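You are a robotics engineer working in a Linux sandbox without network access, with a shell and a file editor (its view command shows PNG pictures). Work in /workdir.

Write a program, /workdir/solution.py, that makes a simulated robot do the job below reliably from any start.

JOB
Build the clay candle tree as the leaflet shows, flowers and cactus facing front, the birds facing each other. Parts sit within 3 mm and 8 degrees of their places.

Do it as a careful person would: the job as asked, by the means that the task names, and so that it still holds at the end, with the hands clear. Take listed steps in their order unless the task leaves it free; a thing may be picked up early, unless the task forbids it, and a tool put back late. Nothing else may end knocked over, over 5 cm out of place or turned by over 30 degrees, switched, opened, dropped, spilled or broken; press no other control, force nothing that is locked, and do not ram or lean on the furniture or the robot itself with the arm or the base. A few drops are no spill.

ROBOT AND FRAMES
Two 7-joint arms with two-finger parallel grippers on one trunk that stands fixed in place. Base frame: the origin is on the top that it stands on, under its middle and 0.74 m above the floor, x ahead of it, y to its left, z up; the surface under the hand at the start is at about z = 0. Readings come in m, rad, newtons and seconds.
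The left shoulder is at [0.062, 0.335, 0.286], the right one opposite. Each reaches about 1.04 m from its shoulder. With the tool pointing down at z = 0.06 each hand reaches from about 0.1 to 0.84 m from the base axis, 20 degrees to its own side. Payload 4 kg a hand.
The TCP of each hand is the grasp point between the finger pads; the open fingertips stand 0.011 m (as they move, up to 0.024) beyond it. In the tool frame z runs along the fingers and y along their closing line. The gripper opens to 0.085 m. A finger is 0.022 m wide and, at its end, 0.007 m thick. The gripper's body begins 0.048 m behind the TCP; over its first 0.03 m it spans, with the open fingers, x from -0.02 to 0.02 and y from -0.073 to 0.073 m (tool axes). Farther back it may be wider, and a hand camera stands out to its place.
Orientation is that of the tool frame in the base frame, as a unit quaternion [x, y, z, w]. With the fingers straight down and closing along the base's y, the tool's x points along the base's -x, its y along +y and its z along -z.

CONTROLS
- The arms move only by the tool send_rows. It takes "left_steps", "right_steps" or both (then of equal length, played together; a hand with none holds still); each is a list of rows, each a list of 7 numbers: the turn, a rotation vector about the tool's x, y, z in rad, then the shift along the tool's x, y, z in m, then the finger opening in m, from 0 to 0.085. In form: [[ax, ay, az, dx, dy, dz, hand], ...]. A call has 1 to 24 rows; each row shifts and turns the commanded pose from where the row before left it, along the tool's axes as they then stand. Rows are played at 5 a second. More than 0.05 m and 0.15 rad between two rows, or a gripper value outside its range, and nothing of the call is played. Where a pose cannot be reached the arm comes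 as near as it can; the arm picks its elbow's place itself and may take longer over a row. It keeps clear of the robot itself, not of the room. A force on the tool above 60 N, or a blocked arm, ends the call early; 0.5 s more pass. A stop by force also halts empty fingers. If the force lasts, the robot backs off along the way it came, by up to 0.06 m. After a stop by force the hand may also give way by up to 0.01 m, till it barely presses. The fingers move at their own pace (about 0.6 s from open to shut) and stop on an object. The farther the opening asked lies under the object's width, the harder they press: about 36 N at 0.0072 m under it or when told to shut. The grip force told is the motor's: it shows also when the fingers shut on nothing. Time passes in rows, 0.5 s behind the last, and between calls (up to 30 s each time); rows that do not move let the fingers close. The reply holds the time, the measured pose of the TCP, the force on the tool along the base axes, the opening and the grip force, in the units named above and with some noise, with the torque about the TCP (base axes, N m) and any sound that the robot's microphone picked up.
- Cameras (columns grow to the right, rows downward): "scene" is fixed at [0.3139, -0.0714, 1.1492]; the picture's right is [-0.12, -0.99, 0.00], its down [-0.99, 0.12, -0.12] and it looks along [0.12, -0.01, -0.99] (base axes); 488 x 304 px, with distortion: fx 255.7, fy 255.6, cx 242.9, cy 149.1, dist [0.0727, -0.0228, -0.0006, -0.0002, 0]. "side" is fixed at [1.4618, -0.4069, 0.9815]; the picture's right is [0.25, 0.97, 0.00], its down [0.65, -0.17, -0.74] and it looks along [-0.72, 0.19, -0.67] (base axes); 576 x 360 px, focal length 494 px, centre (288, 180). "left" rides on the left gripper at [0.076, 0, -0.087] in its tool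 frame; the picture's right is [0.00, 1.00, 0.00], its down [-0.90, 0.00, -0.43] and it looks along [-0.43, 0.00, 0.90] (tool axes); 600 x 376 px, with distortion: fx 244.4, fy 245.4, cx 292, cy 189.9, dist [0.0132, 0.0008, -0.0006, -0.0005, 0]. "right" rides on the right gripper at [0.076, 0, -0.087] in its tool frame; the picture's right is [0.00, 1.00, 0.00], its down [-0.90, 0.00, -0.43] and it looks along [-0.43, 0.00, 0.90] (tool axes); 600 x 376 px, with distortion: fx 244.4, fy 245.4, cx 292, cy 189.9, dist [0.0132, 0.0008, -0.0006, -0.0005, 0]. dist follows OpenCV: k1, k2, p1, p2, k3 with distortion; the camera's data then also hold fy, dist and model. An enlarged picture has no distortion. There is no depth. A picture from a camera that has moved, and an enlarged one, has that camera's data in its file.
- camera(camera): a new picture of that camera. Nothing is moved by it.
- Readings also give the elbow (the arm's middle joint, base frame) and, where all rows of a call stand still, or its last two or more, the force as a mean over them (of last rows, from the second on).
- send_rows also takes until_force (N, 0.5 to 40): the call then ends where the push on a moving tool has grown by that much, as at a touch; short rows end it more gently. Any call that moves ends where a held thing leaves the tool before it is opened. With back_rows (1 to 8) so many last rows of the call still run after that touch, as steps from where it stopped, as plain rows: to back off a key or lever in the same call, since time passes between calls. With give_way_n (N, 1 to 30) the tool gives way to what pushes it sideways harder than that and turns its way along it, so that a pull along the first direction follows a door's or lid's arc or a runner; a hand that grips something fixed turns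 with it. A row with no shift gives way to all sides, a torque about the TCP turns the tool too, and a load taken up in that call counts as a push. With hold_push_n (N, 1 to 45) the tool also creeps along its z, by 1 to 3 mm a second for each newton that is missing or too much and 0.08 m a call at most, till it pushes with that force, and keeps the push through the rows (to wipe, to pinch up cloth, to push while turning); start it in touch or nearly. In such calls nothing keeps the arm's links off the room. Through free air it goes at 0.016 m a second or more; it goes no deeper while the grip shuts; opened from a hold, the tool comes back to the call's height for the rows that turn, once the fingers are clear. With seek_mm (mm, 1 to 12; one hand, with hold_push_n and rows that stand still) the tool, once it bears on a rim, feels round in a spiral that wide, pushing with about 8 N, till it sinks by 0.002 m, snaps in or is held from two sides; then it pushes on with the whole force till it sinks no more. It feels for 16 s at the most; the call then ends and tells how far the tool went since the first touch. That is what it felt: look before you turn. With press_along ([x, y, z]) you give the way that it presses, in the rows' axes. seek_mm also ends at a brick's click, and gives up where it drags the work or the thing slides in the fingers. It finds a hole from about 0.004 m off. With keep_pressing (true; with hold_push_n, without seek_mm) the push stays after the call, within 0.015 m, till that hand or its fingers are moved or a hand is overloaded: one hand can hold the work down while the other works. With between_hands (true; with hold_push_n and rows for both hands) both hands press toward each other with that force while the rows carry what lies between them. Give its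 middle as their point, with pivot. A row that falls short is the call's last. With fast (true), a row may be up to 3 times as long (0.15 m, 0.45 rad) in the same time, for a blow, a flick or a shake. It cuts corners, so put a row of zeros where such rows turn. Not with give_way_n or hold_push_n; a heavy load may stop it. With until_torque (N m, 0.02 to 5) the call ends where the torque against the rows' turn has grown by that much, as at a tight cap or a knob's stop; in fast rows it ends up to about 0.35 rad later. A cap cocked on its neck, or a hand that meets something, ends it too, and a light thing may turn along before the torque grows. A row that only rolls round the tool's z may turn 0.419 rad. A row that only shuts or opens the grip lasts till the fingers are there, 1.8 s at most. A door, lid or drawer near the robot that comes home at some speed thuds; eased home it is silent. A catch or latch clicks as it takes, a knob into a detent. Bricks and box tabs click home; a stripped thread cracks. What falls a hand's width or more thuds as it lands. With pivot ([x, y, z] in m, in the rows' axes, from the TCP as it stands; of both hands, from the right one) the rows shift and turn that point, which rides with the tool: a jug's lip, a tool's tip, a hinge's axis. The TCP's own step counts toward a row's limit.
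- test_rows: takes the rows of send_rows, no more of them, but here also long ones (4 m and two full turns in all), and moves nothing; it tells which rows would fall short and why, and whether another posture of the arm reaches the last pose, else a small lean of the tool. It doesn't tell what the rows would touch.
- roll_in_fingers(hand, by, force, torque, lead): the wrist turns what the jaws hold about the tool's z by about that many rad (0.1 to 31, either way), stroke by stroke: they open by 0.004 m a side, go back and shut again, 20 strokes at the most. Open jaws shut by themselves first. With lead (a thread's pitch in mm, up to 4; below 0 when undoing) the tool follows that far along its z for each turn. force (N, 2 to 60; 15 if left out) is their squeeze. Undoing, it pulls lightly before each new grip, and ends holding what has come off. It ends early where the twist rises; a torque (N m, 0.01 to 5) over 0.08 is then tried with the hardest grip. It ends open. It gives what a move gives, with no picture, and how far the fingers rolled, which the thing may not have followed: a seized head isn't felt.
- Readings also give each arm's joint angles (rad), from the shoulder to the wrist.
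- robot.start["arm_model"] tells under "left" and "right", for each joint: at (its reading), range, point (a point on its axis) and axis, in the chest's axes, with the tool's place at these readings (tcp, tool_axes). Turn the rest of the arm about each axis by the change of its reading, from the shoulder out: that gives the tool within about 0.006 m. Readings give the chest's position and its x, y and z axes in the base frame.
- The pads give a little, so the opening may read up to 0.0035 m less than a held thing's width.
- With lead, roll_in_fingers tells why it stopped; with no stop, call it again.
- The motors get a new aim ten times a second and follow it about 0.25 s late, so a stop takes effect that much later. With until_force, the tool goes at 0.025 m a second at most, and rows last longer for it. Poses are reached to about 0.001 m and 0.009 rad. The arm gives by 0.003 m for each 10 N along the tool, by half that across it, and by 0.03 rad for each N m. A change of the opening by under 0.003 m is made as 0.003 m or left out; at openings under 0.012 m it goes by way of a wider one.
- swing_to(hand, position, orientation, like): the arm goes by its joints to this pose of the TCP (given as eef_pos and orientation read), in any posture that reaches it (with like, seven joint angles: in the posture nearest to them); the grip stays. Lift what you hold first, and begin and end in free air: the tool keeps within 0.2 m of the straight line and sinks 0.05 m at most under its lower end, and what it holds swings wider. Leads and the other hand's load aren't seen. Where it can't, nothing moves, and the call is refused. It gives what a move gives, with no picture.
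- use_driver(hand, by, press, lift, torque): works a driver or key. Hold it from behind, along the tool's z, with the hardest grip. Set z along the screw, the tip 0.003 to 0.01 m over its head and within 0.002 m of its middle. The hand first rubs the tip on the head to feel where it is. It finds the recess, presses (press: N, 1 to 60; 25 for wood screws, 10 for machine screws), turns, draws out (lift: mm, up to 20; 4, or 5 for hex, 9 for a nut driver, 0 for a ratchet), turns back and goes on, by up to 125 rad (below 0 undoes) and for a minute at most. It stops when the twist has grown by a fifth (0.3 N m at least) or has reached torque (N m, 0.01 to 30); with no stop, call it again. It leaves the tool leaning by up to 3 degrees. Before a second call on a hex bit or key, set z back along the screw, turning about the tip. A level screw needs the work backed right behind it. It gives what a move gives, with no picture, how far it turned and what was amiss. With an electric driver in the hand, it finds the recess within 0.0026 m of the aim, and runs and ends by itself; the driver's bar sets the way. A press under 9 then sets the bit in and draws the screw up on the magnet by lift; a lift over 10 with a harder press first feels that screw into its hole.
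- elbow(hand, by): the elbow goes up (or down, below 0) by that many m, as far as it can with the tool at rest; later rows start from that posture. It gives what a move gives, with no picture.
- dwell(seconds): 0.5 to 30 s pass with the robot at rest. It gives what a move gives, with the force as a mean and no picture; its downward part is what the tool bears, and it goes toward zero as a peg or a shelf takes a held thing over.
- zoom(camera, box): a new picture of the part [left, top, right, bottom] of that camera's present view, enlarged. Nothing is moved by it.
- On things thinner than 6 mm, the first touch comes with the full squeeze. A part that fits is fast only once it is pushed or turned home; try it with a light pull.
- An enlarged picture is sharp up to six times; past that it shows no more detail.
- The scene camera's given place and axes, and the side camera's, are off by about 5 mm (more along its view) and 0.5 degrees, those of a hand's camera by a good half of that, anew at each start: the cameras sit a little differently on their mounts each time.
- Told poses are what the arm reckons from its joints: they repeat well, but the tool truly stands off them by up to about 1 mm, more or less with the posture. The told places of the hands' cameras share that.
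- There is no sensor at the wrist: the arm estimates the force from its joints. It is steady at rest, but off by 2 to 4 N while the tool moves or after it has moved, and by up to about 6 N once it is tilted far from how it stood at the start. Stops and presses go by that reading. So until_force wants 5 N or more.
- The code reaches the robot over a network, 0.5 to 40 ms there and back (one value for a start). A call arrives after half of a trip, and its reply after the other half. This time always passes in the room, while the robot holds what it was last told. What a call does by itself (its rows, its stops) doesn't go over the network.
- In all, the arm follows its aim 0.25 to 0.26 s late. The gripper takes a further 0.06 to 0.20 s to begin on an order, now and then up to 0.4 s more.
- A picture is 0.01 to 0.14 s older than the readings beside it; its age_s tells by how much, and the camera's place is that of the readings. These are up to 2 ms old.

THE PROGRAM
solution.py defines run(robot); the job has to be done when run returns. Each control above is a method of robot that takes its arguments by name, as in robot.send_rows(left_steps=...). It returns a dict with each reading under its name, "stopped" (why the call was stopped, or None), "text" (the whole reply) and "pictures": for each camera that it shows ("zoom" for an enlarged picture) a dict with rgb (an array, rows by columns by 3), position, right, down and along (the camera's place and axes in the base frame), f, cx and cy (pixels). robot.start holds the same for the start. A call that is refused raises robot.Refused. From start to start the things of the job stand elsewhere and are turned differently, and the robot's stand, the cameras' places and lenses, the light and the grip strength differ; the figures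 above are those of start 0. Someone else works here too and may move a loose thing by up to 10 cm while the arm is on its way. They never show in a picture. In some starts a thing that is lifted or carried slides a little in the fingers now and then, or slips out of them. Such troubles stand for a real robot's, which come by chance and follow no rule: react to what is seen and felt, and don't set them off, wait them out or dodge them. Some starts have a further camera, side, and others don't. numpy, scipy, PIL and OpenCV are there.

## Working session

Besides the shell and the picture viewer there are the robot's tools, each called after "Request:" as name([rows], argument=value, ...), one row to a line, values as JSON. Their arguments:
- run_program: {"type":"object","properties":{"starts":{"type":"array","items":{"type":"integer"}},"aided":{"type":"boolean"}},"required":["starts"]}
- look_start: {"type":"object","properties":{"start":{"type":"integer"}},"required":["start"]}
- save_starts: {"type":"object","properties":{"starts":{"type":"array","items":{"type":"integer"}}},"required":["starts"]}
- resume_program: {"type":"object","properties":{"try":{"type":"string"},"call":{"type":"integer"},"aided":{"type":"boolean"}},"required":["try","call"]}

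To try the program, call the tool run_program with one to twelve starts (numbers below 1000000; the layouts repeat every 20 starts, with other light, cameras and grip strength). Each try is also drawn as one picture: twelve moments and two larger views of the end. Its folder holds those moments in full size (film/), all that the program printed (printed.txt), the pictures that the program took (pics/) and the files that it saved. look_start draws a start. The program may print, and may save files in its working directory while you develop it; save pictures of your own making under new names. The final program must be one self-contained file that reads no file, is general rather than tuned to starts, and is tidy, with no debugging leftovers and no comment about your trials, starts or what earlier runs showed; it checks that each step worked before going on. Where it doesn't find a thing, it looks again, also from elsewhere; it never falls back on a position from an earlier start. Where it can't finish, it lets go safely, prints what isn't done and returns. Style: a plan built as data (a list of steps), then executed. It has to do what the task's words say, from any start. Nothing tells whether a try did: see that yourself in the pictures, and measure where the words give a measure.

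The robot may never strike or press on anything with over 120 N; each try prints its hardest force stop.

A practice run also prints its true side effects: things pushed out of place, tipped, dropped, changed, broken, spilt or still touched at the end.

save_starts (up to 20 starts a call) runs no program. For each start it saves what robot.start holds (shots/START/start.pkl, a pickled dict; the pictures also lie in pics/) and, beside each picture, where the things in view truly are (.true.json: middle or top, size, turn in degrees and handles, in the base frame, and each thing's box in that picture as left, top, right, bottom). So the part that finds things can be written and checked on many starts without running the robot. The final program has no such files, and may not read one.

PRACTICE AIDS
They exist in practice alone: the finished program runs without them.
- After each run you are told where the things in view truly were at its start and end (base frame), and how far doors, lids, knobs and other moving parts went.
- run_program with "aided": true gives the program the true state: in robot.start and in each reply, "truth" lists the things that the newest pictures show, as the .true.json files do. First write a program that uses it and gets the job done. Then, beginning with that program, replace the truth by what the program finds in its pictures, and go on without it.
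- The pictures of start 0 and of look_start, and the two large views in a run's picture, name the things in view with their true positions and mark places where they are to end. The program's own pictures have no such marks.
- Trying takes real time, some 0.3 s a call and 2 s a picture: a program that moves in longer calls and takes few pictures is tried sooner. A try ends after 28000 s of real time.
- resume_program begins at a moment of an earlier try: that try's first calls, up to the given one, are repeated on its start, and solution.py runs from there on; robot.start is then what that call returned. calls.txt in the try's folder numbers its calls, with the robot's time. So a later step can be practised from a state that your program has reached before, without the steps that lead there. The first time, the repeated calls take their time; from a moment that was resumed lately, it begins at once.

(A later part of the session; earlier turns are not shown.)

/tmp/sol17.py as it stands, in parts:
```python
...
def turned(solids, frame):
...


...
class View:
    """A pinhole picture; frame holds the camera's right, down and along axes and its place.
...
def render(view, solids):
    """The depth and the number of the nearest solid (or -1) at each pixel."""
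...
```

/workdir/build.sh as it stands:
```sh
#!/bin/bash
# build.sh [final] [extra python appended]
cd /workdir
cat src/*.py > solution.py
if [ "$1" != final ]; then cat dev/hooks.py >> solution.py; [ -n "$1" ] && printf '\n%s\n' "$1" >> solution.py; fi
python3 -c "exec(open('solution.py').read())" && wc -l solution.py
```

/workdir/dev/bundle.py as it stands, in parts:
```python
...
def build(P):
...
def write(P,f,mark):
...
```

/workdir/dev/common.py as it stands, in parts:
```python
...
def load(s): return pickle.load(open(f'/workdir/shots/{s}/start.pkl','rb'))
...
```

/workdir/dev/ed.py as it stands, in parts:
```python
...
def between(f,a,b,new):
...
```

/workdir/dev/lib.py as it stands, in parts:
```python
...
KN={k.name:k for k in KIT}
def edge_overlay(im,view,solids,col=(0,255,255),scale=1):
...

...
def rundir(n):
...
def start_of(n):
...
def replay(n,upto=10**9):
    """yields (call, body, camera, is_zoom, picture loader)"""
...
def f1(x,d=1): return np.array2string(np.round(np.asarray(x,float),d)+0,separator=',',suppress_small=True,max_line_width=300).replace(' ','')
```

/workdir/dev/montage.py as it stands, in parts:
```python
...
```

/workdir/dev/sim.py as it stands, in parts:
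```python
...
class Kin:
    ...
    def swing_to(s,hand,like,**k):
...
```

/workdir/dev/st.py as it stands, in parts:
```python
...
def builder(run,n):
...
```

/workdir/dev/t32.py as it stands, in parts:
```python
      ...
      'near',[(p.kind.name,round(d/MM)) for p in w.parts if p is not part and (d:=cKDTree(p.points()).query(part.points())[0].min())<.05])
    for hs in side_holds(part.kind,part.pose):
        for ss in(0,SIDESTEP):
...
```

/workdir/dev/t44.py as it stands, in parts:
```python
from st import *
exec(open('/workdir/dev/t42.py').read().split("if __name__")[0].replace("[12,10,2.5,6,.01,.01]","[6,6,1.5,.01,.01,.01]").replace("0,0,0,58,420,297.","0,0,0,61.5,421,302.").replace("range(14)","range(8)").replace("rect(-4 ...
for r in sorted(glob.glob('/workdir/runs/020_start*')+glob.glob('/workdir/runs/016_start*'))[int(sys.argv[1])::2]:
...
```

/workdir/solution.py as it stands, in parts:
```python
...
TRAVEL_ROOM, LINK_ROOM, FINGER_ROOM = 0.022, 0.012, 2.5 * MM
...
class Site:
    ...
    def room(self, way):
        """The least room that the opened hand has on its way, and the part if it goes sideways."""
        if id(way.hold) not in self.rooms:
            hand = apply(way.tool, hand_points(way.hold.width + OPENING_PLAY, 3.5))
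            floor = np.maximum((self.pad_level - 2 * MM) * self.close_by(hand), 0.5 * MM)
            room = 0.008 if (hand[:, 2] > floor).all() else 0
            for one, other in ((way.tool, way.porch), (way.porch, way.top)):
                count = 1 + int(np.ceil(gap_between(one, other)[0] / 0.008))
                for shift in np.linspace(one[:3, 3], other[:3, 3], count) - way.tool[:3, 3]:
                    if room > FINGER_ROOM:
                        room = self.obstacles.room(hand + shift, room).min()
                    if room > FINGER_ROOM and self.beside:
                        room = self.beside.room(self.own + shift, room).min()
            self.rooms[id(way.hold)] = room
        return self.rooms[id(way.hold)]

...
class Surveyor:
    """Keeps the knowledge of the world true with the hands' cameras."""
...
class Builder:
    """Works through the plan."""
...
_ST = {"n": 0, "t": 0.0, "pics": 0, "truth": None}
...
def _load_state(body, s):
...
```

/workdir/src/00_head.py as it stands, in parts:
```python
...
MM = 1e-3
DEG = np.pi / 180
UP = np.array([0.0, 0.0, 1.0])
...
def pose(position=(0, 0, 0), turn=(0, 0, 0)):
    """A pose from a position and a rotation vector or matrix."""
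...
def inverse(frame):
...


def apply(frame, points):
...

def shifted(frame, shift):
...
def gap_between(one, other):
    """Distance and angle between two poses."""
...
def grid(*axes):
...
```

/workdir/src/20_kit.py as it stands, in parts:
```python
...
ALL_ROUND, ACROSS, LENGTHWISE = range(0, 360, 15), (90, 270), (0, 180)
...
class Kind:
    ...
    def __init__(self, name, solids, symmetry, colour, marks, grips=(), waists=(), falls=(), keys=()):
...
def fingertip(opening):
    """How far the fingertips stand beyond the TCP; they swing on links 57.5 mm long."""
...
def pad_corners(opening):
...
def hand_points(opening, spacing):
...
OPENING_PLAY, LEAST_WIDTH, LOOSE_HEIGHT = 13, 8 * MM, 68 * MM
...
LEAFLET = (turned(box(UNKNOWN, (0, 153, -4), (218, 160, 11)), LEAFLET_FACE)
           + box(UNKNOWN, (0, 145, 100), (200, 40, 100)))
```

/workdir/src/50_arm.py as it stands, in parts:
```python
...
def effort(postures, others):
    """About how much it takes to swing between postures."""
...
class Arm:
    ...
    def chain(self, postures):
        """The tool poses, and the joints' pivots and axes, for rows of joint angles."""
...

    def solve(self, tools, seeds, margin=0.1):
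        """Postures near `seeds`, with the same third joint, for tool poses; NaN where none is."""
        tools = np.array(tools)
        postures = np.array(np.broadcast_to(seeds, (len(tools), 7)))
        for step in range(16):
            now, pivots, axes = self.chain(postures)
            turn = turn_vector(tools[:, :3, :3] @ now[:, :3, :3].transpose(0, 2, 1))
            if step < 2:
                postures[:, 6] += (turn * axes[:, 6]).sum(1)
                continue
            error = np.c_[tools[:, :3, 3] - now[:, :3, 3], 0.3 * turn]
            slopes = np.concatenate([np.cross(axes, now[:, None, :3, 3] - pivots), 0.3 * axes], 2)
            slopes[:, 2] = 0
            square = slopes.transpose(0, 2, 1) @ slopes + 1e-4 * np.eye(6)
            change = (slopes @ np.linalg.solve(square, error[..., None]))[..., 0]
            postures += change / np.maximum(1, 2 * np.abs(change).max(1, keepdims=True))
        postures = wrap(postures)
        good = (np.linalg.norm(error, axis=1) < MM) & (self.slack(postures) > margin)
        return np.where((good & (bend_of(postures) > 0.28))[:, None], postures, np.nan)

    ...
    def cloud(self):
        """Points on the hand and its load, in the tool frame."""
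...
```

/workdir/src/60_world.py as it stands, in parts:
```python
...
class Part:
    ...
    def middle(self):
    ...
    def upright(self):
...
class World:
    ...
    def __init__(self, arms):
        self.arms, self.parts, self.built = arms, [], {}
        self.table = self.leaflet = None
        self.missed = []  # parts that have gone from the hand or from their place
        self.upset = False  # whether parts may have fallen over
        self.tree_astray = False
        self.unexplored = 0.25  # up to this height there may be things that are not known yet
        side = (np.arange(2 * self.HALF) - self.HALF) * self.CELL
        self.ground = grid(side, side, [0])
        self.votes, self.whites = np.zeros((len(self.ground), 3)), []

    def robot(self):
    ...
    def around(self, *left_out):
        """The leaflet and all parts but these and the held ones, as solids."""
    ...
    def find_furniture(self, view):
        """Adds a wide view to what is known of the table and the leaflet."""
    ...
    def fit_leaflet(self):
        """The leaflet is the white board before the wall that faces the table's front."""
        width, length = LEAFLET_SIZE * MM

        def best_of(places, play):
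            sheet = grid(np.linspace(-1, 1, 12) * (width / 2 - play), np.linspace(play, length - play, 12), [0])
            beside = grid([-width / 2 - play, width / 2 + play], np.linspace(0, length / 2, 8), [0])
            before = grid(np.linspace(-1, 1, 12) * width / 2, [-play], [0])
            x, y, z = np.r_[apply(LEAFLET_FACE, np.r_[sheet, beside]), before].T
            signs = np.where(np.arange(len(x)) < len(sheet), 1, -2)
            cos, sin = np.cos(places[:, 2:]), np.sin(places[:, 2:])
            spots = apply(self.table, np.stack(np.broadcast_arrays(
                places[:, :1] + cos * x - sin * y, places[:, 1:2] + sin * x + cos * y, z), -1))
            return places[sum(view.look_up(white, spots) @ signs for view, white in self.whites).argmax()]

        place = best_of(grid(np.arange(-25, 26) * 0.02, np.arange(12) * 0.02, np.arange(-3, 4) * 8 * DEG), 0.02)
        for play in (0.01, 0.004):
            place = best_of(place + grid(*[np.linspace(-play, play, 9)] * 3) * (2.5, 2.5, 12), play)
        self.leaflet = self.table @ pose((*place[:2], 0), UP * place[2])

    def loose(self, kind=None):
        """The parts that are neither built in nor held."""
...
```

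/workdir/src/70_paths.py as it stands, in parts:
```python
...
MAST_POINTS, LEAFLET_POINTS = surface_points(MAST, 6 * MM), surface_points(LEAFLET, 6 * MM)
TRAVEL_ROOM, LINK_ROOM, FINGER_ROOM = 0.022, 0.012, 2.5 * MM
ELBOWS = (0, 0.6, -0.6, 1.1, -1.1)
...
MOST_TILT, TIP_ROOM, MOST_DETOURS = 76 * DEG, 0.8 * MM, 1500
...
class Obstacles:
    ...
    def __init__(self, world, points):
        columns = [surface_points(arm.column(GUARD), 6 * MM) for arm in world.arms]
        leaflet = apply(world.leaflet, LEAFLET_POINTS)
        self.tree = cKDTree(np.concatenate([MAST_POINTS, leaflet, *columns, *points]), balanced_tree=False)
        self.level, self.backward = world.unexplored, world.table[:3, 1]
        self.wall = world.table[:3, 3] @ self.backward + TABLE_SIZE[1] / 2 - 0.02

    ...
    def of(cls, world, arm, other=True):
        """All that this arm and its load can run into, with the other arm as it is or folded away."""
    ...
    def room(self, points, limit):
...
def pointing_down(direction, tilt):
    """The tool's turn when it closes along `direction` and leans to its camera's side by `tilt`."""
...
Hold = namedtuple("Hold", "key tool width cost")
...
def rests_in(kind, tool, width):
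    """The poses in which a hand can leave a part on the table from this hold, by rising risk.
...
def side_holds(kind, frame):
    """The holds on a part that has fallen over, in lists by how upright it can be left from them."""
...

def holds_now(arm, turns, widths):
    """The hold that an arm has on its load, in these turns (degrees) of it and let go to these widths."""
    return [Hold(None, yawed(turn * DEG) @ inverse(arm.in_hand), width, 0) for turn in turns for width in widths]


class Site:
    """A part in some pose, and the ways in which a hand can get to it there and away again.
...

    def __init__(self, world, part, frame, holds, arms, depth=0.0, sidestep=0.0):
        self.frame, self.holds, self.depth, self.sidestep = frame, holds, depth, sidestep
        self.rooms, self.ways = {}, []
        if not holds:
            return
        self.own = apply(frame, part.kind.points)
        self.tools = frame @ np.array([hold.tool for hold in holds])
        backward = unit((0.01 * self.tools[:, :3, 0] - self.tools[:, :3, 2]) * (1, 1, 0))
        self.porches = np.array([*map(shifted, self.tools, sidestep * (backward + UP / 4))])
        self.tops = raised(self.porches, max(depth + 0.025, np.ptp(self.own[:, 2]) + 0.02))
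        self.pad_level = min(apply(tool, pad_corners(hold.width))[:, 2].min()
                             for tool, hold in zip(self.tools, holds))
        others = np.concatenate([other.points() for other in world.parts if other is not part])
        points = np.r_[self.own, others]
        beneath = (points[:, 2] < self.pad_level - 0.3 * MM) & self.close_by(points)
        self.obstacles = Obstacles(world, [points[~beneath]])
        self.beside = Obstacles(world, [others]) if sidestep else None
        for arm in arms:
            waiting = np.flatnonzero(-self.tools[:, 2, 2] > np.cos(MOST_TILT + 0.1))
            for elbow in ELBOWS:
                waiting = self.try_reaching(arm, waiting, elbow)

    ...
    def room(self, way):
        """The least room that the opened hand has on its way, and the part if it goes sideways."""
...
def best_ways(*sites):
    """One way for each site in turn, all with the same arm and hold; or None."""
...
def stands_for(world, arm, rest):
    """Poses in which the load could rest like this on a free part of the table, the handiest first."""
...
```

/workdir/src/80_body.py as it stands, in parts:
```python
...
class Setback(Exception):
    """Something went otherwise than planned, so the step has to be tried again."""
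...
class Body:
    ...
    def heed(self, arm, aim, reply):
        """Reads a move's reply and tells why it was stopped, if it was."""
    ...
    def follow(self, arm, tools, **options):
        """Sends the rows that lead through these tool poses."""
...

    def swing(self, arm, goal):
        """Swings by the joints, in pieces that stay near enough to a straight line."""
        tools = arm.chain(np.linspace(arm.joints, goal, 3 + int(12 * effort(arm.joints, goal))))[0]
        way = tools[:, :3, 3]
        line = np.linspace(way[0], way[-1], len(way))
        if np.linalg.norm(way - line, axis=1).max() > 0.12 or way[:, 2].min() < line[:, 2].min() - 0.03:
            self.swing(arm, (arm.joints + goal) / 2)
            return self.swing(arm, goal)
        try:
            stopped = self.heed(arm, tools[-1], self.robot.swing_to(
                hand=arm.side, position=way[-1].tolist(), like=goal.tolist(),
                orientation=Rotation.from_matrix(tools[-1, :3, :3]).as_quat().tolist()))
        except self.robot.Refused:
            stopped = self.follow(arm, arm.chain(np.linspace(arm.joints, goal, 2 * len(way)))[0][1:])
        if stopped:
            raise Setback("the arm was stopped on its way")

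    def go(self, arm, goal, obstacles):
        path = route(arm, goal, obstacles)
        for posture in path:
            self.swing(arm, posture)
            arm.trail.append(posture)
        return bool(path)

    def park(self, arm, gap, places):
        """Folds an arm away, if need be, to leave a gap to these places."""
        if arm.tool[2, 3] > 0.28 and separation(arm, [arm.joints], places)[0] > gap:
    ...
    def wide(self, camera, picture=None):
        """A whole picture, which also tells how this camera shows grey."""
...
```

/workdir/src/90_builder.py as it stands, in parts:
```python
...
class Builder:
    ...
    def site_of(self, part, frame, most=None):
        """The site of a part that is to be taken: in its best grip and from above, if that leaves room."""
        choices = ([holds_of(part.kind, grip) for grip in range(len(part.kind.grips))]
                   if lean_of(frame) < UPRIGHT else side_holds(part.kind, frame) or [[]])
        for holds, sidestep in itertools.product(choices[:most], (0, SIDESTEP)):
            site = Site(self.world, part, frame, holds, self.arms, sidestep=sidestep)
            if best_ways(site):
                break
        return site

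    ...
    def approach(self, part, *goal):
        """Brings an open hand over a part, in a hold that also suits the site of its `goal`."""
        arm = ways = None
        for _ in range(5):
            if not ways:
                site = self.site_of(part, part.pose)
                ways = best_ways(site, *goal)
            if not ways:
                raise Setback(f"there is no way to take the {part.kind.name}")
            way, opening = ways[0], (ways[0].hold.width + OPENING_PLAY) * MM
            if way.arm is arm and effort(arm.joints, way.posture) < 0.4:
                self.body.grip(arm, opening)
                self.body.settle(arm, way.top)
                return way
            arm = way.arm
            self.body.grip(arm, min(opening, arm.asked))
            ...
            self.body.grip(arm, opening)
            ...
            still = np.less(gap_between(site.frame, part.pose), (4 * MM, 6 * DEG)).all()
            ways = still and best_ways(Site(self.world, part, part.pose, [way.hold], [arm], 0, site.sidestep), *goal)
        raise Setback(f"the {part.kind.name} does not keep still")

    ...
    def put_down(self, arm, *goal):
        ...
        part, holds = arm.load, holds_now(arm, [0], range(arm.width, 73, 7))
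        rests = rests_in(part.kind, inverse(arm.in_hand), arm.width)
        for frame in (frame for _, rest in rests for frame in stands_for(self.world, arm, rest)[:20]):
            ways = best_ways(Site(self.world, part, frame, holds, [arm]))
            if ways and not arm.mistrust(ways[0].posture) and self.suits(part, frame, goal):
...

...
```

```bash
cd /workdir; cat > dev/t45.py <<'E'
from st import *
ims=[]
for run in sys.argv[1:]:
    for c,b,cam,z,pic in replay(run,60):
        if not z:
            v=b.wide(cam,pic());b.world.find_furniture(v)
            if cam=='scene': break
    w=b.world
    print(run,len(w.whites),f1(apply(inverse(w.table),w.leaflet[:3,3])/MM))
    for v,wh in w.whites:
        im=edge_overlay(v.rgb.astype(np.uint8).copy(),v,turned(LEAFLET[:1],w.leaflet),(255,0,0))
        im[wh==0]//=2
        ims.append(cv2.resize(im,(380,238)))
n=len(ims)//len(sys.argv[1:])
cv2.imwrite('/tmp/a.png',np.vstack([np.hstack(ims[i:i+n]) for i in range(0,len(ims),n)])[...,::-1])
E
cd dev; ../py t45.py 16.51 16.58
```

```text
16.51 5 [-423.7,23.7,0.]
16.58 5 [-510.,51.3,0.]
```

View /tmp/a.png

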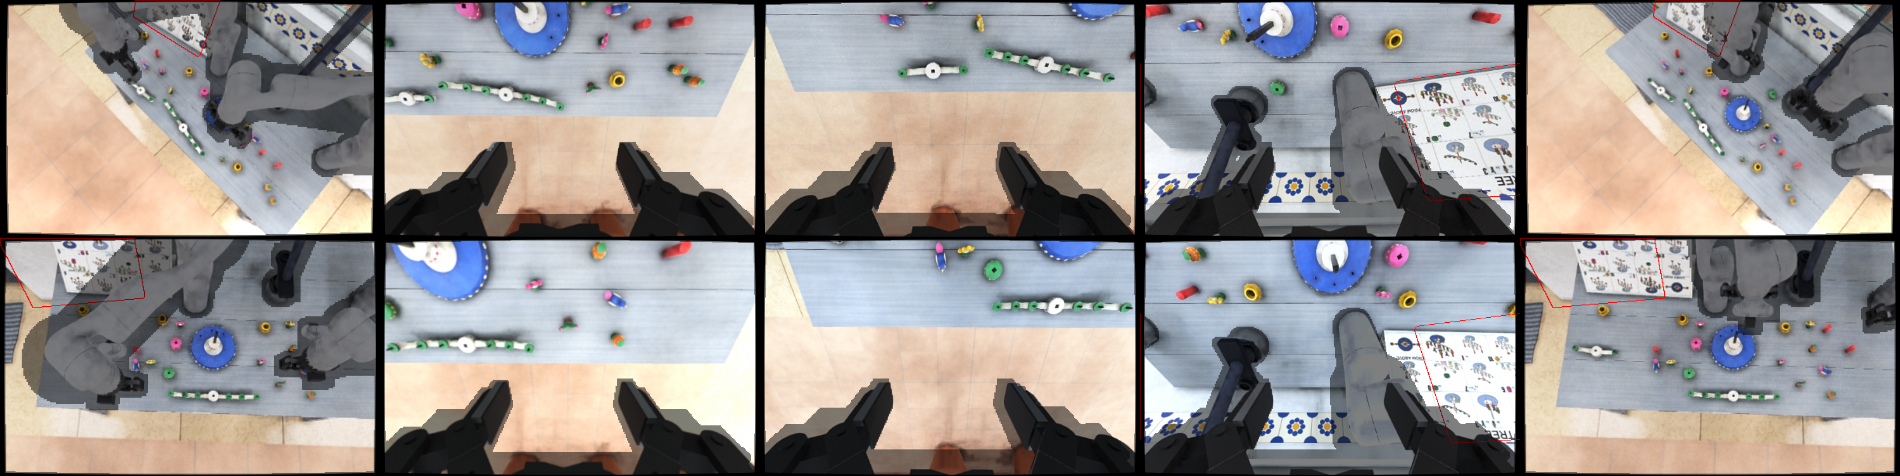

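```bash
cd /workdir; cat > /tmp/p1.py <<'E'
import sys;sys.path.insert(0,'/workdir/dev'); from ed import *
# B: bumps
sub('60','''        self.missed = []  # parts that have gone from the hand or from their place
''','''        self.missed = []  # parts that have gone from the hand or from their place
        self.bumps = []  # clouds of points about where an arm has run into something
''')
sub('70','''        self.tree = cKDTree(np.concatenate([MAST_POINTS, leaflet, *columns, *points]), balanced_tree=False)
''','''        fixed = [MAST_POINTS, leaflet, *columns, *world.bumps]
        self.tree = cKDTree(np.concatenate(fixed + points), balanced_tree=False)
''')
between('80','    def swing(self, arm, goal):','    def go(self','''    def swing(self, arm, goal):
        """Swings by the joints, in pieces that stay near enough to a straight line."""
        start, tools = arm.joints, arm.sweep(goal)
        way = tools[:, :3, 3]
        line = np.linspace(way[0], way[-1], len(way))
        if np.linalg.norm(way - line, axis=1).max() > 0.12 or way[:, 2].min() < line[:, 2].min() - 0.03:
            self.swing(arm, (start + goal) / 2)
            return self.swing(arm, goal)
        try:
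            stopped = self.heed(arm, tools[-1], self.robot.swing_to(
                hand=arm.side, position=way[-1].tolist(), like=goal.tolist(),
                orientation=Rotation.from_matrix(tools[-1, :3, :3]).as_quat().tolist()))
        except self.robot.Refused:
            stopped = self.follow(arm, tools[1:])
        if stopped:
            self.back_off(arm, start, goal)
            raise Setback("the arm was stopped on its way")

    def back_off(self, arm, start, goal):
        """Takes an arm that has run into something back, and marks the place as one to keep clear of."""
        met = np.concatenate([apply(tool, arm.cloud()) for tool in arm.sweep(goal)
                              if gap_between(tool, arm.tool)[0] < 0.06])
        self.follow(arm, arm.sweep(start)[1:], until_force=15)
        self.world.bumps.append(met[cKDTree(apply(arm.tool, arm.cloud())).query(met)[0] > TRAVEL_ROOM])

''')
sub('50','''    def solve(self, tools''','''    def sweep(self, goal):
        """The tool's poses, a short row apart, as the joints turn from where they are to `goal`."""
        return self.chain(np.linspace(self.joints, goal, 3 + int(24 * effort(self.joints, goal))))[0]

    def solve(self, tools''')
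# C
sub('70','def __init__(self, world, part, frame, holds, arms, depth=0.0, sidestep=0.0):','def __init__(self, world, part, frame, holds, arms, depth=0.0, sidestep=0.0, elbows=ELBOWS):')
sub('70','for elbow in ELBOWS:','for elbow in elbows:')
sub('90','''            ways = still and best_ways(Site(self.world, part, part.pose, [way.hold], [arm], 0, site.sidestep), *goal)
''','''            here = Site(self.world, part, part.pose, [way.hold], [arm], 0, site.sidestep, [way.posture[2]])
            ways = still and best_ways(here, *goal)
''')
# leaflet on the table
sub('60','np.arange(-25, 26) * 0.02','np.arange(-21, 22) * 0.02')
# D
sub('70','''def holds_now(''','''def bare_holds(kind, frame):
    """Holds from all sides on a part that has fallen over, which only serve to move it as it lies."""
    points, holds = apply(frame, kind.points), []
    for direction, tilt in grid(ALL_ROUND, (0, 25, 45, 55, 60, 65, 70)) * DEG:
        tool = shifted(pointing_down(np.arctan2(*frame[1::-1, 2]) + direction, tilt), points.mean(0))
        x, y, z = apply(inverse(tool), points).T / MM
        x, y = (values[(np.abs(x) < 11) & (z < 4)] for values in (x, y))
        width = 2 * round(np.ptp(y) / 2)
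        touched = [x[np.abs(y - side) < 1.2] for side in (y.min(), y.max())]
        tool = tool @ pose(np.array([0, (y.min() + y.max()) / 2, -fingertip(width)]) * MM)
        bite = (apply(tool, pad_corners(width))[:, 2].min() - TIP_ROOM) / np.cos(tilt)
        if LEAST_WIDTH + 4 * MM < width * MM < 0.07 and bite > 3 * MM and all(np.abs(at).min() < 3 for at in touched):
            holds.append(Hold(None, inverse(frame) @ tool @ pose(UP * min(bite, 8 * MM)), width, (tilt / 0.7) ** 2))
    return holds


def holds_now(''')
sub('90','''side_holds(part.kind, frame) or [[]])''','''side_holds(part.kind, frame) + [bare_holds(part.kind, frame)])''')
sub('90','''        rests = rests_in(part.kind, inverse(arm.in_hand), arm.width)
        for frame in (frame for _, rest in rests for frame in stands_for(self.world, arm, rest)[:20]):
''','''        rests = [rest for _, rest in rests_in(part.kind, inverse(arm.in_hand), arm.width)]
        taken = arm.as_taken[2]
        rests.append(shifted(taken, -taken[:3, 3] * (1, 1, 0)))
        for frame in (frame for rest in rests for frame in stands_for(self.world, arm, rest)[:20]):
''')
sub('/workdir/dev/t32.py','side_holds(part.kind,part.pose):','side_holds(part.kind,part.pose)+[bare_holds(part.kind,part.pose)]:')
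E
./py /tmp/p1.py; ./build.sh; cd dev; ../py t32.py 20.84 251 "tall bead"; ls ../runs/020_start84/*.pkl; for f in ../runs/020_start*/log.txt; do grep furniture $f | tail -1; done
```

```text
2598 solution.py
[403.4,-380.9,18.8] lean 90.0 axis [0.,1.,0.] x [1.,0.,0.] low -0.0 table [-148.,-47.,19.] leaflet 102 near [('foot', 2), ('long bough', 43)]
   19 0 36 [0.,0.1,0.2,0.3]
   19 0.06 36 [0.,0.1,0.2,0.3]
   2 0 3 [0.1,0.2]
   2 0.06 3 [0.1,0.2]
   20 0 19 [0.5,0.6,0.7,0.8]
   20 0.06 19 [0.5,0.6,0.7,0.8]
   124 0 85 [0.1,0.2,0.3,0.4]
   124 0.06 74 [0.2,0.3,0.4,1.6]
../runs/020_start84/fits.pkl
../runs/020_start84/replies.pkl
../runs/020_start84/start.pkl
../runs/020_start84/state_244.pkl
../runs/020_start84/state_251.pkl
../runs/020_start84/state_253.pkl
../runs/020_start84/state_256.pkl
../runs/020_start84/state_259.pkl
../runs/020_start84/state_262.pkl
../runs/020_start84/state_264.pkl
../runs/020_start84/state_268.pkl
../runs/020_start84/state_271.pkl
   7   11.1   furniture [311.,-255.] 135 [458.,-458.] 135
   7   10.3   furniture [283.,-238.] 135 [444.,-574.] 128
   6    9.4   furniture [266.,-288.] 135 [373.,-515.] 138
   6   10.0   furniture [198.,-153.] 135 [419.,-464.] 134
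   7   10.3   furniture [255.,-221.] 135 [371.,-546.] 135
   6   10.4   furniture [269.,-285.] 134 [447.,-637.] 133
   6   12.2   furniture [116.,-234.] 89 [66.,-593.] 100
   6    5.2   furniture [273.,-255.] -92 [363.,103.] -92
   6    9.4   furniture [192.,-170.] 135 [376.,-501.] 130
   7    9.8   furniture [268.,-230.] 136 [477.,-581.] 137
   6   10.4   furniture [152.,-240.] 90 [72.,-640.] 87
   6    9.3   furniture [188.,-162.] 136 [454.,-480.] 131
```

```bash
cd /workdir; cat > dev/t46.py <<'E'
from st import *
B=builder(sys.argv[1],sys.argv[2]);w=B.world
part=next(p for p in w.loose(KN[sys.argv[3]]) if not p.upright())
hs=bare_holds(part.kind,part.pose)
s=Site(w,part,part.pose,hs,w.arms,sidestep=.06)
names={p:cKDTree(p.points()) for p in w.parts}
for n,h in enumerate(hs):
    tool=s.tools[n];hand=apply(tool,hand_points(h.width+OPENING_PLAY,3.5))
    d={p.kind.name:t.query(hand,distance_upper_bound=.004)[0].min() for p,t in names.items()}
    tilt=np.arccos(-tool[2,2])/DEG
    if tilt>50: print('dir %.0f tilt %.0f'%(np.arctan2(-tool[1,2],-tool[0,2])/DEG,tilt),h.width,'low %.1f'%(hand[:,2].min()/MM),{k:round(v/MM,1) for k,v in d.items() if v<1},[f1(s.room(x)/MM) for x in s.ways if x.hold is h])
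v=View(pose(part.middle()+(0,0,.5),(np.pi,0,0)),700,(300,300),(600,600))
sol=w.around()+w.robot();d,k=render(v,sol)
pal=np.array([(40,70,220),(30,160,70),(240,210,40),(240,120,30),(220,30,30),(240,100,180),(240,240,240),(20,20,20),(60,60,60),(0,0,0),(130,130,130),(190,200,210)])
cv2.imwrite('/tmp/a.png',pal[np.array([x.colour for x in sol]+[11])[k]][...,::-1].astype(np.uint8))
E
cd dev; ../py t46.py 20.84 251 "tall bead"
```

```text
dir -180 tilt 55 42 low -8.1 {'foot': np.float64(0.1), 'long bough': np.float64(0.4)} []
dir 180 tilt 60 42 low -19.8 {'foot': np.float64(0.4), 'long bough': np.float64(3.7)} []
dir 180 tilt 65 42 low -31.2 {'foot': np.float64(0.3)} []
dir -180 tilt 70 42 low -42.3 {'foot': np.float64(0.2)} []
dir -165 tilt 55 48 low -8.7 {'foot': np.float64(0.6)} []
dir -165 tilt 60 48 low -20.3 {'foot': np.float64(0.6)} []
dir -165 tilt 65 48 low -31.6 {'foot': np.float64(0.2)} []
dir -165 tilt 70 48 low -42.6 {'foot': np.float64(0.3)} []
dir -150 tilt 55 52 low -9.1 {'foot': np.float64(0.4)} []
dir -150 tilt 60 52 low -20.7 {'foot': np.float64(0.6)} []
dir -150 tilt 65 52 low -31.9 {'foot': np.float64(0.4)} []
dir -150 tilt 70 52 low -42.8 {'foot': np.float64(0.5)} []
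dir -135 tilt 55 52 low -9.1 {'foot': np.float64(0.5)} []
dir -135 tilt 60 52 low -20.7 {'foot': np.float64(0.5)} []
dir -135 tilt 65 52 low -31.9 {'foot': np.float64(0.3)} []
dir -135 tilt 70 52 low -42.8 {'foot': np.float64(0.2)} []
dir -120 tilt 70 48 low -42.6 {'foot': np.float64(0.5)} []
dir -105 tilt 55 44 low -8.3 {'foot': np.float64(0.6)} []
dir -105 tilt 60 44 low -20.0 {'foot': np.float64(0.5)} []
dir -105 tilt 65 44 low -31.4 {'foot': np.float64(0.7)} []
dir -105 tilt 70 42 low -42.3 {'foot': np.float64(0.4)} []
dir -90 tilt 55 38 low -7.8 {} []
dir -90 tilt 60 38 low -19.6 {} []
dir -90 tilt 65 38 low -31.0 {} []
dir -90 tilt 70 38 low -42.1 {} []
dir -75 tilt 55 44 low -8.3 {} ['0.']
dir -75 tilt 60 44 low -20.0 {} []
dir -75 tilt 65 44 low -31.4 {} []
dir -75 tilt 70 42 low -42.3 {} []
dir -60 tilt 60 50 low -20.5 {} ['0.']
dir -45 tilt 55 52 low -9.1 {'long bough': np.float64(0.3)} ['0.']
dir -45 tilt 60 52 low -20.7 {'long bough': np.float64(1.2)} ['0.']
dir -45 tilt 65 52 low -31.9 {} []
dir -45 tilt 70 52 low -42.8 {} []
dir -30 tilt 55 52 low -9.1 {'long bough': np.float64(0.5)} ['0.']
dir -30 tilt 60 52 low -20.7 {'long bough': np.float64(0.5)} []
dir -30 tilt 65 52 low -31.9 {} []
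dir -30 tilt 70 52 low -42.8 {} []
dir -15 tilt 60 48 low -20.3 {'long bough': np.float64(1.1)} []
dir -15 tilt 65 48 low -31.6 {} []
dir -15 tilt 70 48 low -42.6 {} []
dir -0 tilt 55 42 low -8.1 {'foot': np.float64(0.5), 'long bough': np.float64(0.4)} []
dir -0 tilt 60 42 low -19.8 {'foot': np.float64(0.9), 'long bough': np.float64(2.1)} []
dir -0 tilt 65 42 low -31.2 {'foot': np.float64(0.7)} []
dir -0 tilt 70 42 low -42.3 {'foot': np.float64(0.6)} []
dir 15 tilt 60 48 low -20.3 {'foot': np.float64(0.5)} []
dir 15 tilt 65 48 low -31.6 {'foot': np.float64(0.3)} []
dir 15 tilt 70 48 low -42.6 {'foot': np.float64(0.3)} []
dir 30 tilt 55 52 low -9.1 {'foot': np.float64(0.5)} ['0.']
dir 30 tilt 60 52 low -20.7 {'foot': np.float64(0.2)} ['0.']
dir 30 tilt 65 52 low -31.9 {'foot': np.float64(0.3)} []
dir 30 tilt 70 52 low -42.8 {'foot': np.float64(0.4)} []
dir 45 tilt 55 52 low -9.1 {'foot': np.float64(0.2)} ['0.']
dir 45 tilt 60 52 low -20.7 {'foot': np.float64(0.4)} ['0.']
dir 45 tilt 65 52 low -31.9 {'foot': np.float64(0.3)} ['0.']
dir 45 tilt 70 52 low -42.8 {'foot': np.float64(0.3)} ['0.']
dir 60 tilt 55 50 low -8.9 {'foot': np.float64(0.4)} ['0.', '0.']
dir 60 tilt 60 50 low -20.5 {'foot': np.float64(0.4)} ['0.', '0.']
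dir 60 tilt 65 50 low -31.8 {'foot': np.float64(0.3)} ['0.', '0.']
dir 60 tilt 70 50 low -42.7 {'foot': np.float64(0.4)} ['0.', '0.']
dir 75 tilt 55 44 low -8.3 {'foot': np.float64(0.2), 'long bough': np.float64(1.8), 'cactus': np.float64(3.3)} ['0.', '0.']
dir 75 tilt 60 44 low -20.0 {'foot': np.float64(0.2), 'cactus': np.float64(3.7)} ['0.', '0.']
dir 75 tilt 65 44 low -31.4 {'foot': np.float64(0.3), 'cactus': np.float64(3.9)} ['0.', '0.']
dir 75 tilt 70 44 low -42.4 {'foot': np.float64(0.3), 'cactus': np.float64(3.5)} ['0.', '0.']
dir 90 tilt 55 38 low -7.8 {'foot': np.float64(0.3), 'long bough': np.float64(0.3), 'cactus': np.float64(0.4)} ['0.', '0.']
dir 90 tilt 60 38 low -19.6 {'foot': np.float64(0.3), 'long bough': np.float64(0.5), 'cactus': np.float64(0.1)} ['0.', '0.']
dir 90 tilt 65 38 low -31.0 {'foot': np.float64(0.2), 'long bough': np.float64(3.9), 'cactus': np.float64(0.8)} ['0.', '0.']
dir 90 tilt 70 38 low -42.1 {'foot': np.float64(0.2), 'cactus': np.float64(0.5)} ['0.', '0.']
dir 105 tilt 55 44 low -8.3 {'foot': np.float64(0.2), 'long bough': np.float64(0.1), 'pineapple': np.float64(0.6), 'cactus': np.float64(0.3)} ['0.', '0.']
dir 105 tilt 60 44 low -20.0 {'foot': np.float64(0.2), 'long bough': np.float64(0.3), 'pineapple': np.float64(0.5), 'cactus': np.float64(0.3)} ['0.', '0.']
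dir 105 tilt 65 44 low -31.4 {'foot': np.float64(0.1), 'long bough': np.float64(0.3), 'pineapple': np.float64(0.3), 'cactus': np.float64(0.2)} ['0.', '0.']
dir 105 tilt 70 44 low -42.4 {'foot': np.float64(0.2), 'long bough': np.float64(0.4), 'pineapple': np.float64(0.3), 'cactus': np.float64(0.3)} ['0.', '0.']
dir 120 tilt 55 50 low -8.9 {'foot': np.float64(0.2), 'yellow flower': np.float64(0.3), 'long bough': np.float64(0.2), 'pineapple': np.float64(0.5), 'cactus': np.float64(0.4)} []
dir 120 tilt 60 50 low -20.5 {'foot': np.float64(0.2), 'yellow flower': np.float64(0.2), 'long bough': np.float64(0.3), 'pineapple': np.float64(0.2), 'cactus': np.float64(0.4)} []
dir 120 tilt 65 50 low -31.8 {'foot': np.float64(0.3), 'yellow flower': np.float64(0.4), 'long bough': np.float64(0.2), 'pineapple': np.float64(0.4), 'cactus': np.float64(0.5)} []
dir 120 tilt 70 50 low -42.7 {'foot': np.float64(0.1), 'yellow flower': np.float64(0.1), 'long bough': np.float64(0.1), 'pineapple': np.float64(0.1), 'cactus': np.float64(0.4)} []
dir 135 tilt 55 52 low -9.1 {'foot': np.float64(0.2), 'yellow flower': np.float64(0.8), 'long bough': np.float64(0.3), 'pineapple': np.float64(0.4)} []
dir 135 tilt 60 52 low -20.7 {'foot': np.float64(0.3), 'long bough': np.float64(0.4), 'pineapple': np.float64(0.7)} []
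dir 135 tilt 65 52 low -31.9 {'foot': np.float64(0.2), 'yellow flower': np.float64(0.7), 'long bough': np.float64(0.3), 'pineapple': np.float64(0.7)} []
dir 135 tilt 70 52 low -42.8 {'foot': np.float64(0.2), 'yellow flower': np.float64(0.4), 'long bough': np.float64(0.3), 'pineapple': np.float64(0.7)} []
dir 150 tilt 55 52 low -9.1 {'foot': np.float64(0.3), 'yellow flower': np.float64(0.8), 'long bough': np.float64(0.3)} []
dir 150 tilt 60 52 low -20.7 {'foot': np.float64(0.3), 'yellow flower': np.float64(1.2), 'long bough': np.float64(0.3)} []
dir 150 tilt 65 52 low -31.9 {'foot': np.float64(0.2), 'yellow flower': np.float64(1.5), 'long bough': np.float64(0.1)} []
dir 150 tilt 70 52 low -42.8 {'foot': np.float64(0.2), 'long bough': np.float64(0.3)} []
dir 165 tilt 55 48 low -8.7 {'foot': np.float64(0.5), 'long bough': np.float64(0.2)} []
dir 165 tilt 60 48 low -20.3 {'foot': np.float64(0.2), 'long bough': np.float64(0.6)} []
dir 165 tilt 65 48 low -31.6 {'foot': np.float64(0.2), 'long bough': np.float64(3.4)} []
dir 165 tilt 70 48 low -42.6 {'foot': np.float64(0.2)} []
```

View /tmp/a.png

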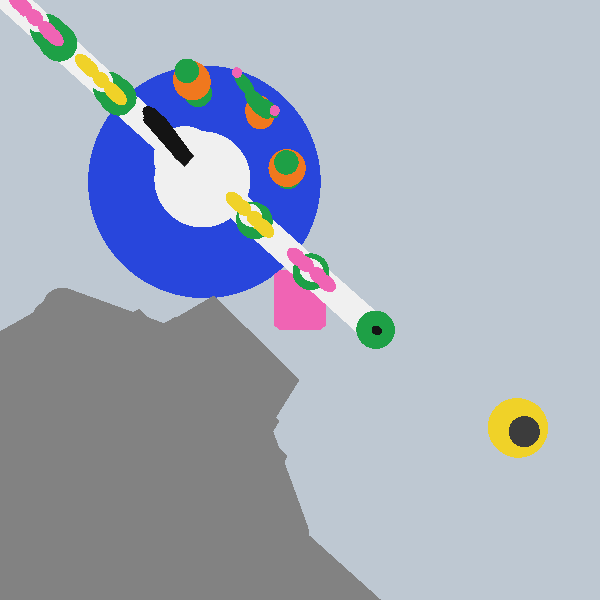

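```bash
cd /workdir; cat > /tmp/p2.py <<'E'
import sys;sys.path.insert(0,'/workdir/dev'); from ed import *
sub('70','(0, 25, 45, 55, 60, 65, 70)','(-70, -65, -60, -50, -25, 0, 25, 45)')
E
./py /tmp/p2.py; cd dev;  ../py t32.py 20.84 251 "tall bead"; ../py t46.py 20.84 251 "tall bead" | grep -v "'foot'"
```

```text
[403.4,-380.9,18.8] lean 90.0 axis [0.,1.,0.] x [1.,0.,0.] low -0.0 table [-148.,-47.,19.] leaflet 102 near [('foot', 2), ('long bough', 43)]
   19 0 36 [0.,0.1,0.2,0.3]
   19 0.06 36 [0.,0.1,0.2,0.3]
   2 0 3 [0.1,0.2]
   2 0.06 3 [0.1,0.2]
   20 0 19 [0.5,0.6,0.7,0.8]
   20 0.06 19 [0.5,0.6,0.7,0.8]
   131 0 90 [0.6,0.9,1.1,1.5]
   131 0.06 78 [0.3,0.4,0.6,1.6]
dir -90 tilt 70 38 low -0.4 {} []
dir -90 tilt 65 38 low 6.5 {} []
dir -90 tilt 60 38 low 6.5 {} []
dir -75 tilt 70 42 low -0.6 {} []
dir -75 tilt 65 44 low 6.7 {} []
dir -75 tilt 60 44 low 6.7 {} []
dir -60 tilt 60 50 low 8.0 {} ['1.6']
dir -45 tilt 70 52 low -1.1 {} []
dir -45 tilt 65 52 low 6.9 {'long bough': np.float64(3.5)} []
dir -45 tilt 60 52 low 7.0 {'long bough': np.float64(0.6)} ['0.6']
dir -30 tilt 70 52 low -1.1 {} []
dir -30 tilt 65 52 low 6.9 {'long bough': np.float64(0.9)} []
dir -30 tilt 60 52 low 7.0 {'long bough': np.float64(0.3)} []
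dir -15 tilt 70 48 low -0.9 {} []
dir -15 tilt 65 48 low 7.7 {'long bough': np.float64(0.9)} []
dir -15 tilt 60 48 low 7.9 {'long bough': np.float64(0.4)} []
```

```bash
cd /workdir/dev; sed -i "s/if tilt>50: print('dir %.0f tilt %.0f'%(np.arctan2(-tool\[1,2\],-tool\[0,2\])\/DEG,tilt)/if tilt<55: print('dir %.0f tilt %.0f'%(np.arctan2(-tool[1,2],-tool[0,2])\/DEG,tilt*np.sign(-tool[2,0]))/" t46.py; ../py t46.py 20.84 251 "tall bead" | grep -v "'foot'"
```

```text
dir -45 tilt 0 52 low 14.0 {'pink flower': np.float64(0.5), 'long bough': np.float64(0.2)} ['0.2']
dir -45 tilt 25 52 low 9.8 {'pink flower': np.float64(0.1), 'long bough': np.float64(0.4)} ['0.1']
dir -45 tilt 45 52 low 7.7 {'long bough': np.float64(0.3)} ['0.3']
dir -30 tilt 0 52 low 14.0 {'pink flower': np.float64(0.5), 'long bough': np.float64(0.4)} ['0.4']
dir -30 tilt 25 52 low 9.8 {'pink flower': np.float64(0.3), 'long bough': np.float64(0.6)} ['0.3']
dir -30 tilt 45 52 low 7.7 {'long bough': np.float64(0.3)} ['0.3']
dir -75 tilt -50 44 low 7.0 {} ['1.6']
dir -45 tilt -50 52 low 7.4 {'long bough': np.float64(2.5)} ['1.6']
dir -45 tilt -25 52 low 9.8 {'pink flower': np.float64(0.5), 'long bough': np.float64(0.4)} ['0.4']
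dir 135 tilt 0 52 low 14.0 {'pink flower': np.float64(0.3), 'long bough': np.float64(0.2)} ['0.2']
dir -30 tilt -50 52 low 7.4 {} ['1.6']
dir -30 tilt -25 52 low 9.8 {'pink flower': np.float64(0.8), 'long bough': np.float64(0.3)} ['0.3']
dir 150 tilt 0 52 low 14.0 {'pink flower': np.float64(0.5), 'long bough': np.float64(0.4)} ['0.4']
```

```bash
cd /workdir; cat > /tmp/p3.py <<'E'
import sys;sys.path.insert(0,'/workdir/dev'); from ed import *
sub('70','if room > FINGER_ROOM and self.beside:','if room > FINGER_ROOM and self.beside and shift.any():')
sub('70','(-70, -65, -60, -50, -25, 0, 25, 45)','(-65, -58, -50, -40, -25, 0, 25, 40, 48)')
E
./py /tmp/p3.py; cd dev;  ../py t32.py 20.84 251 "tall bead"; ls; grep -l _load_state *.py; tail -30 ../runs/021_start91/solution.py
```

```text
[403.4,-380.9,18.8] lean 90.0 axis [0.,1.,0.] x [1.,0.,0.] low -0.0 table [-148.,-47.,19.] leaflet 102 near [('foot', 2), ('long bough', 43)]
   19 0 36 [0.,0.1,0.2,0.3]
   19 0.06 36 [0.,0.1,0.2,0.3]
   2 0 3 [0.1,0.2]
   2 0.06 3 [0.1,0.2]
   20 0 19 [0.5,0.6,0.7,0.8]
   20 0.06 19 [0.5,0.6,0.7,0.8]
   132 0 95 [0.9,1.1,1.5,2.5]
   132 0.06 85 [1.5,2.5,5.6,6.4]
a.py
acc.py
acc2.py
b.pkl
bundle.py
common.py
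drop.py
e1.py
e2.py
e3.py
e4.py
e5.py
ed.py
gr.py
grip2.py
hooks.py
ikfit.py
layouts.pkl
lib.py
lint.py
m1.png
m2.png
m3.png
montage.py
o1.txt
o2.txt
ov_003_006.png
ov_003_007.png
ov_003_008.png
ov_003_010.png
ov_003_011.png
ov_003_012.png
ov_003_014.png
ov_003_015.png
ov_003_016.png
ov_003_019.png
ov_003_020.png
ov_003_021.png
ov_004_008.png
ov_004_013.png
ov_004_018.png
ov_004_023.png
ov_004_028.png
ov_004_033.png
ov_004_038.png
ov_004_043.png
ov_004_048.png
ov_004_055.png
ov_004_060.png
ov_004_064.png
ov_004_069.png
ov_004_074.png
ov_004_079.png
ov_004_084.png
ov_004_089.png
ov_004_093.png
ov_004_098.png
ov_004_102.png
ov_004_107.png
ov_006_039.png
ov_006_044.png
ref.png
replay.py
res.sh
right.py
rt.py
shapes_fit.py
shapes_t.py
sim.py
slides.py
st.py
state.py
sum.py
t1.py
t10.py
t11.py
t12.py
t13.py
t14.py
t14s.py
t15.py
t16.py
t17.py
t18.py
t19.py
t2.py
t20.py
t21.py
t22.py
t23.py
t24.py
t25.py
t26.py
t27.py
t28.py
t29.py
t3.py
t30.py
t31.py
t32.py
t33.py
t34.py
t35.py
t36.py
t37.py
t38.py
t39.py
t4.py
t40.py
t41.py
t42.py
t43.py
t44.py
t45.py
t46.py
t5.py
t6.py
t7.py
t8.py
t9.py
top.py
tr.py
x_base.py
hooks.py
st.py
state.py

def run(robot):
    robot.camera(camera="scene")
    for name, kw in [('swing_to', {'hand': 'left', 'position': [0.08487058829645441, -0.14884885123495434, 0.27073767192910997], 'like': [1.2900095280847967, 0.4191802066657404, -0.008999999999999897, 1.5034368435717944, -0.36213795624855294, 1.2345658323158366, -1.4411644281141136], 'orientation': [0.9764337388359854, 0.13110464110047693, -0.16934668962788774, 0.02665380754732379]}), ('swing_to', {'hand': 'left', 'position': [0.33178511797966515, 0.1424177557475283, 0.434406723833653], 'like': [0.6000000000000032, 0.05, 0.0, 1.4, 0.0, 1.7, -1.396], 'orientation': [0.9216951030335048, 0.3878930721909554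, -0.0021853078065273432, -0.0035108432191942335]}), ('swing_to', {'hand': 'right', 'position': [-0.05121386596356525, -0.808208685464618, 0.30795369497377223], 'like': [-1.78339208523011, 0.44725174612945784, 0.028500000000000192, 1.275582231459178, -0.009657527394304033, 1.4242330216442474, 1.831644900208416], 'orientation': [0.9999397876566524, 0.010538923931958096, -0.0005623801812730267, -0.0030059727305493987]}), ('swing_to', {'hand': 'right', 'position': [0.21282463444984945, -0.7233500249681011, 0.10489780312103264], 'like': [-1.2038316500301318, 0.5301812664584444, 0.0, 1.8823040119573884, 0.00020001969198180092, 0.728839342469322, 1.9891457328909459], 'orientation': [0.9238795325112866, 0.38268343236509, -1.7956205978077962e-16, -1.345042033810862e-17]})]:
        r = getattr(robot, name)(**kw)
        print(name, r["t"], r["right_eef_pos"], r["stopped"])
        robot.camera(camera="scene")
        robot.camera(camera="right")
```

```bash
cd /workdir; cat > dev/resume.py <<'E'
"""resume.py run n: writes solution.py that goes on from state_n of a run"""
from lib import *
import base64,zlib,subprocess
run,n=sys.argv[1:3]
st=start_of(run)
for p in st['pictures'].values(): p['rgb']=p['rgb']*0
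blob=base64.b85encode(zlib.compress(pickle.dumps((st,pickle.load(open(rundir(run)+f'/state_{n}.pkl','rb')))))).decode()
subprocess.run(['/workdir/build.sh'])
open('/workdir/solution.py','a').write(f'''
import base64 as _b, zlib as _z
_START, _STATE = _pickle.loads(_z.decompress(_b.b85decode({blob!r})))
_binit = Builder.__init__
def _resumed(self, robot):
    robot.start = _START
    _binit(self, robot)
    _load_state(self.body, _STATE)
    _ST["n"] = {int(n.split('_')[0])}
Builder.__init__ = _resumed
Surveyor.get_ready = lambda self: None
''')
E
cd dev; ../py resume.py 20.84 251; sed -n '245,256p' ../runs/020_start84/calls.txt | cut -c1-150; grep -n -E "^ 2(4[0-9]|5[0-3]) " ../runs/020_start84/log.txt | cut -c1-170
```

```text
2598 solution.py
245 380.2 s swing_to
246 380.2 s zoom
247 385.6 s swing_to
248 385.6 s camera
249 387.1 s zoom
250 392.6 s swing_to
251 392.6 s camera
252 400.2 s swing_to
253 400.2 s camera
254 406.6 s swing_to
255 408.6 s swing_to
256 408.7 s camera
289: 240  362.6   straight r 62.5 err [-0.8,-0.,0.3] [-0.1,0.3,-0.] F [-1.3,0.1,-0.5] {'until_force': 8}
290: 241  364.3   grip r 0 -> 0.0374 drift [0.,0.1,-0.3][0.,0.,0.]
291: 242  364.3   fit tall bead 1 agree 0.93 moved [-0.4,-0.4,0.2][0.,-0.,0.2] at [441.1,-197.5,0.4] yaw -16.7 lean 0.0
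292: 243  365.9   straight r 61.4 err [0.,0.1,0.4] [-0.1,0.,-0.] F [-1.5,0.2,-1.2] 
293: 244  369.3 STOPPED swing_to stopped (right hand): the held thing left the tool; the commanded pose is now the measured one
294: 244  369.3 NOTE miss tall_bead[394,-252]0.60
295: 244  369.3 SETBACK the part slipped out
296: 244  369.3 NOTE review 8
297: 245  380.2 EVENT tall bead [409.,-356.,20.] -> [406.,-359.,19.] yaw -167.0 -169.0 tilt 90
298: 245  380.2   swing r [-0.99,-0.01,0.,2.29,-0.57,1.23,-0.81] off 0.25 [279.,-373.,249.]
299: 246  380.2   fit foot 1 agree 0.76 moved [0.,-0.1,-0.][0.,-0.1,-0.1] at [334.3,-274.5,-0.] yaw 137.9 lean 0.1
300: 246  380.2   fit cactus 1 agree 0.79 moved [0.1,0.,-0.][-0.,0.6,-3.1] at [375.3,-229.3,22.9] yaw -45.2 lean 0.6
301: 246  380.2   judge cactus 0 [0.1,0.,-0.][-0.,0.6,-3.] sway 0.0 true [1.4,-0.5,-1.6] yaw -0.8 tilt 0
302: 246  380.2   fit pineapple 1 agree 0.95 moved [-0.1,-0.3,-0.3][0.7,0.3,0.] at [394.9,-271.6,22.5] yaw -42.3 lean 0.8
303: 246  380.2   judge left pineapple 0 [-0.1,-0.3,-0.3][0.7,0.3,-0.] sway 0.0 true [1.2,-0.1,0.6] tilt 0
304: 246  380.2   fit pineapple 1 agree 0.94 moved [0.1,0.,0.][0.4,-0.2,0.] at [331.4,-213.6,23.] yaw 18.0 lean 0.5
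305: 246  380.2   judge right pineapple 0 [0.1,0.,0.][0.4,-0.2,0.] sway 0.0 true [1.6,0.8,0.1] tilt 0
306: 246  380.2   fit long bough 1 agree 0.82 moved [-0.1,0.5,0.1][1.1,0.1,-0.1] at [334.7,-274.1,76.1] yaw -42.2 lean 1.1
307: 246  380.2   judge long bough 0 [-0.1,0.5,0.1][1.1,0.1,-0.1] sway 0.0 true [0.6,0.6,-0.6] yaw 0.2 tilt 0
308: 246  380.2   fit yellow flower 1 agree 0.83 moved [-0.1,0.,-0.3][0.1,-0.1,-1.6] at [293.,-236.9,97.] yaw 135.6 lean 1.1
309: 246  380.2   judge left yellow flower 0 [-0.1,0.,-0.3][0.1,-0.1,-2.2] sway 0.1 true [1.2,0.3,0.7] yaw 1.4 tilt 0
310: 246  380.2   fit yellow flower 1 agree 0.91 moved [-0.1,-0.,-0.2][0.1,-0.,-0.2] at [376.,-312.2,96.7] yaw 137.5 lean 1.0
311: 246  380.2   judge right yellow flower 0 [-0.1,-0.,-0.2][0.1,-0.,-0.3] sway 0.1 true [1.2,0.5,1.] yaw 0.5 tilt 0
312: 246  380.2   fit pink flower 1 agree 0.95 moved [-0.2,-0.1,-0.2][0.4,0.,-1.4] at [259.1,-206.,103.2] yaw 136.3 lean 0.7
313: 246  380.2   judge left pink flower 0 [-0.2,-0.1,-0.2][0.4,0.,-1.5] sway 0.2 true [1.,0.3,0.5] yaw 1.7 tilt 0
314: 246  380.2   fit pink flower 1 agree 0.89 moved [0.1,-0.1,-0.2][0.2,-0.1,1.1] at [409.9,-343.,102.5] yaw 138.6 lean 1.0
315: 246  380.2   judge right pink flower 0 [0.1,-0.1,-0.2][0.2,-0.1,0.8] sway 0.2 true [1.3,0.4,1.2] yaw -0.6 tilt 0
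316: 247  385.6   swing r [-0.35,-0.23,0.,2.14,-0.26,1.13,-1.91] off 0.03 [304.,-340.,293.]
317: 248  385.6   notice +tall_bead[403,-381]0.60L
318: 249  385.6 STEP tall bead cpu 108
319: 249  385.6 NOTE make_room tall_bead[403,-381]0.60L 1
320: 250  392.6   swing r [-0.46,0.11,0.,2.2,-0.36,0.77,-1.64] off 0.06 [366.,-396.,192.]
321: 251  392.6 SETBACK there is no room to move the tall bead
322: 251  392.6 STEP tall bead cpu 112
323: 251  392.6 NOTE make_room tall_bead[403,-381]0.60L 1
324: 252  400.2   swing r [-0.28,0.47,0.,1.68,-0.13,1.23,-0.45] off 0.00 [438.,-397.,192.]
325: 253  400.2 SETBACK there is no room to move the tall bead
326: 253  400.2 STEP tall bead cpu 115
327: 253  400.2 NOTE make_room tall_bead[403,-381]0.60L 1
```

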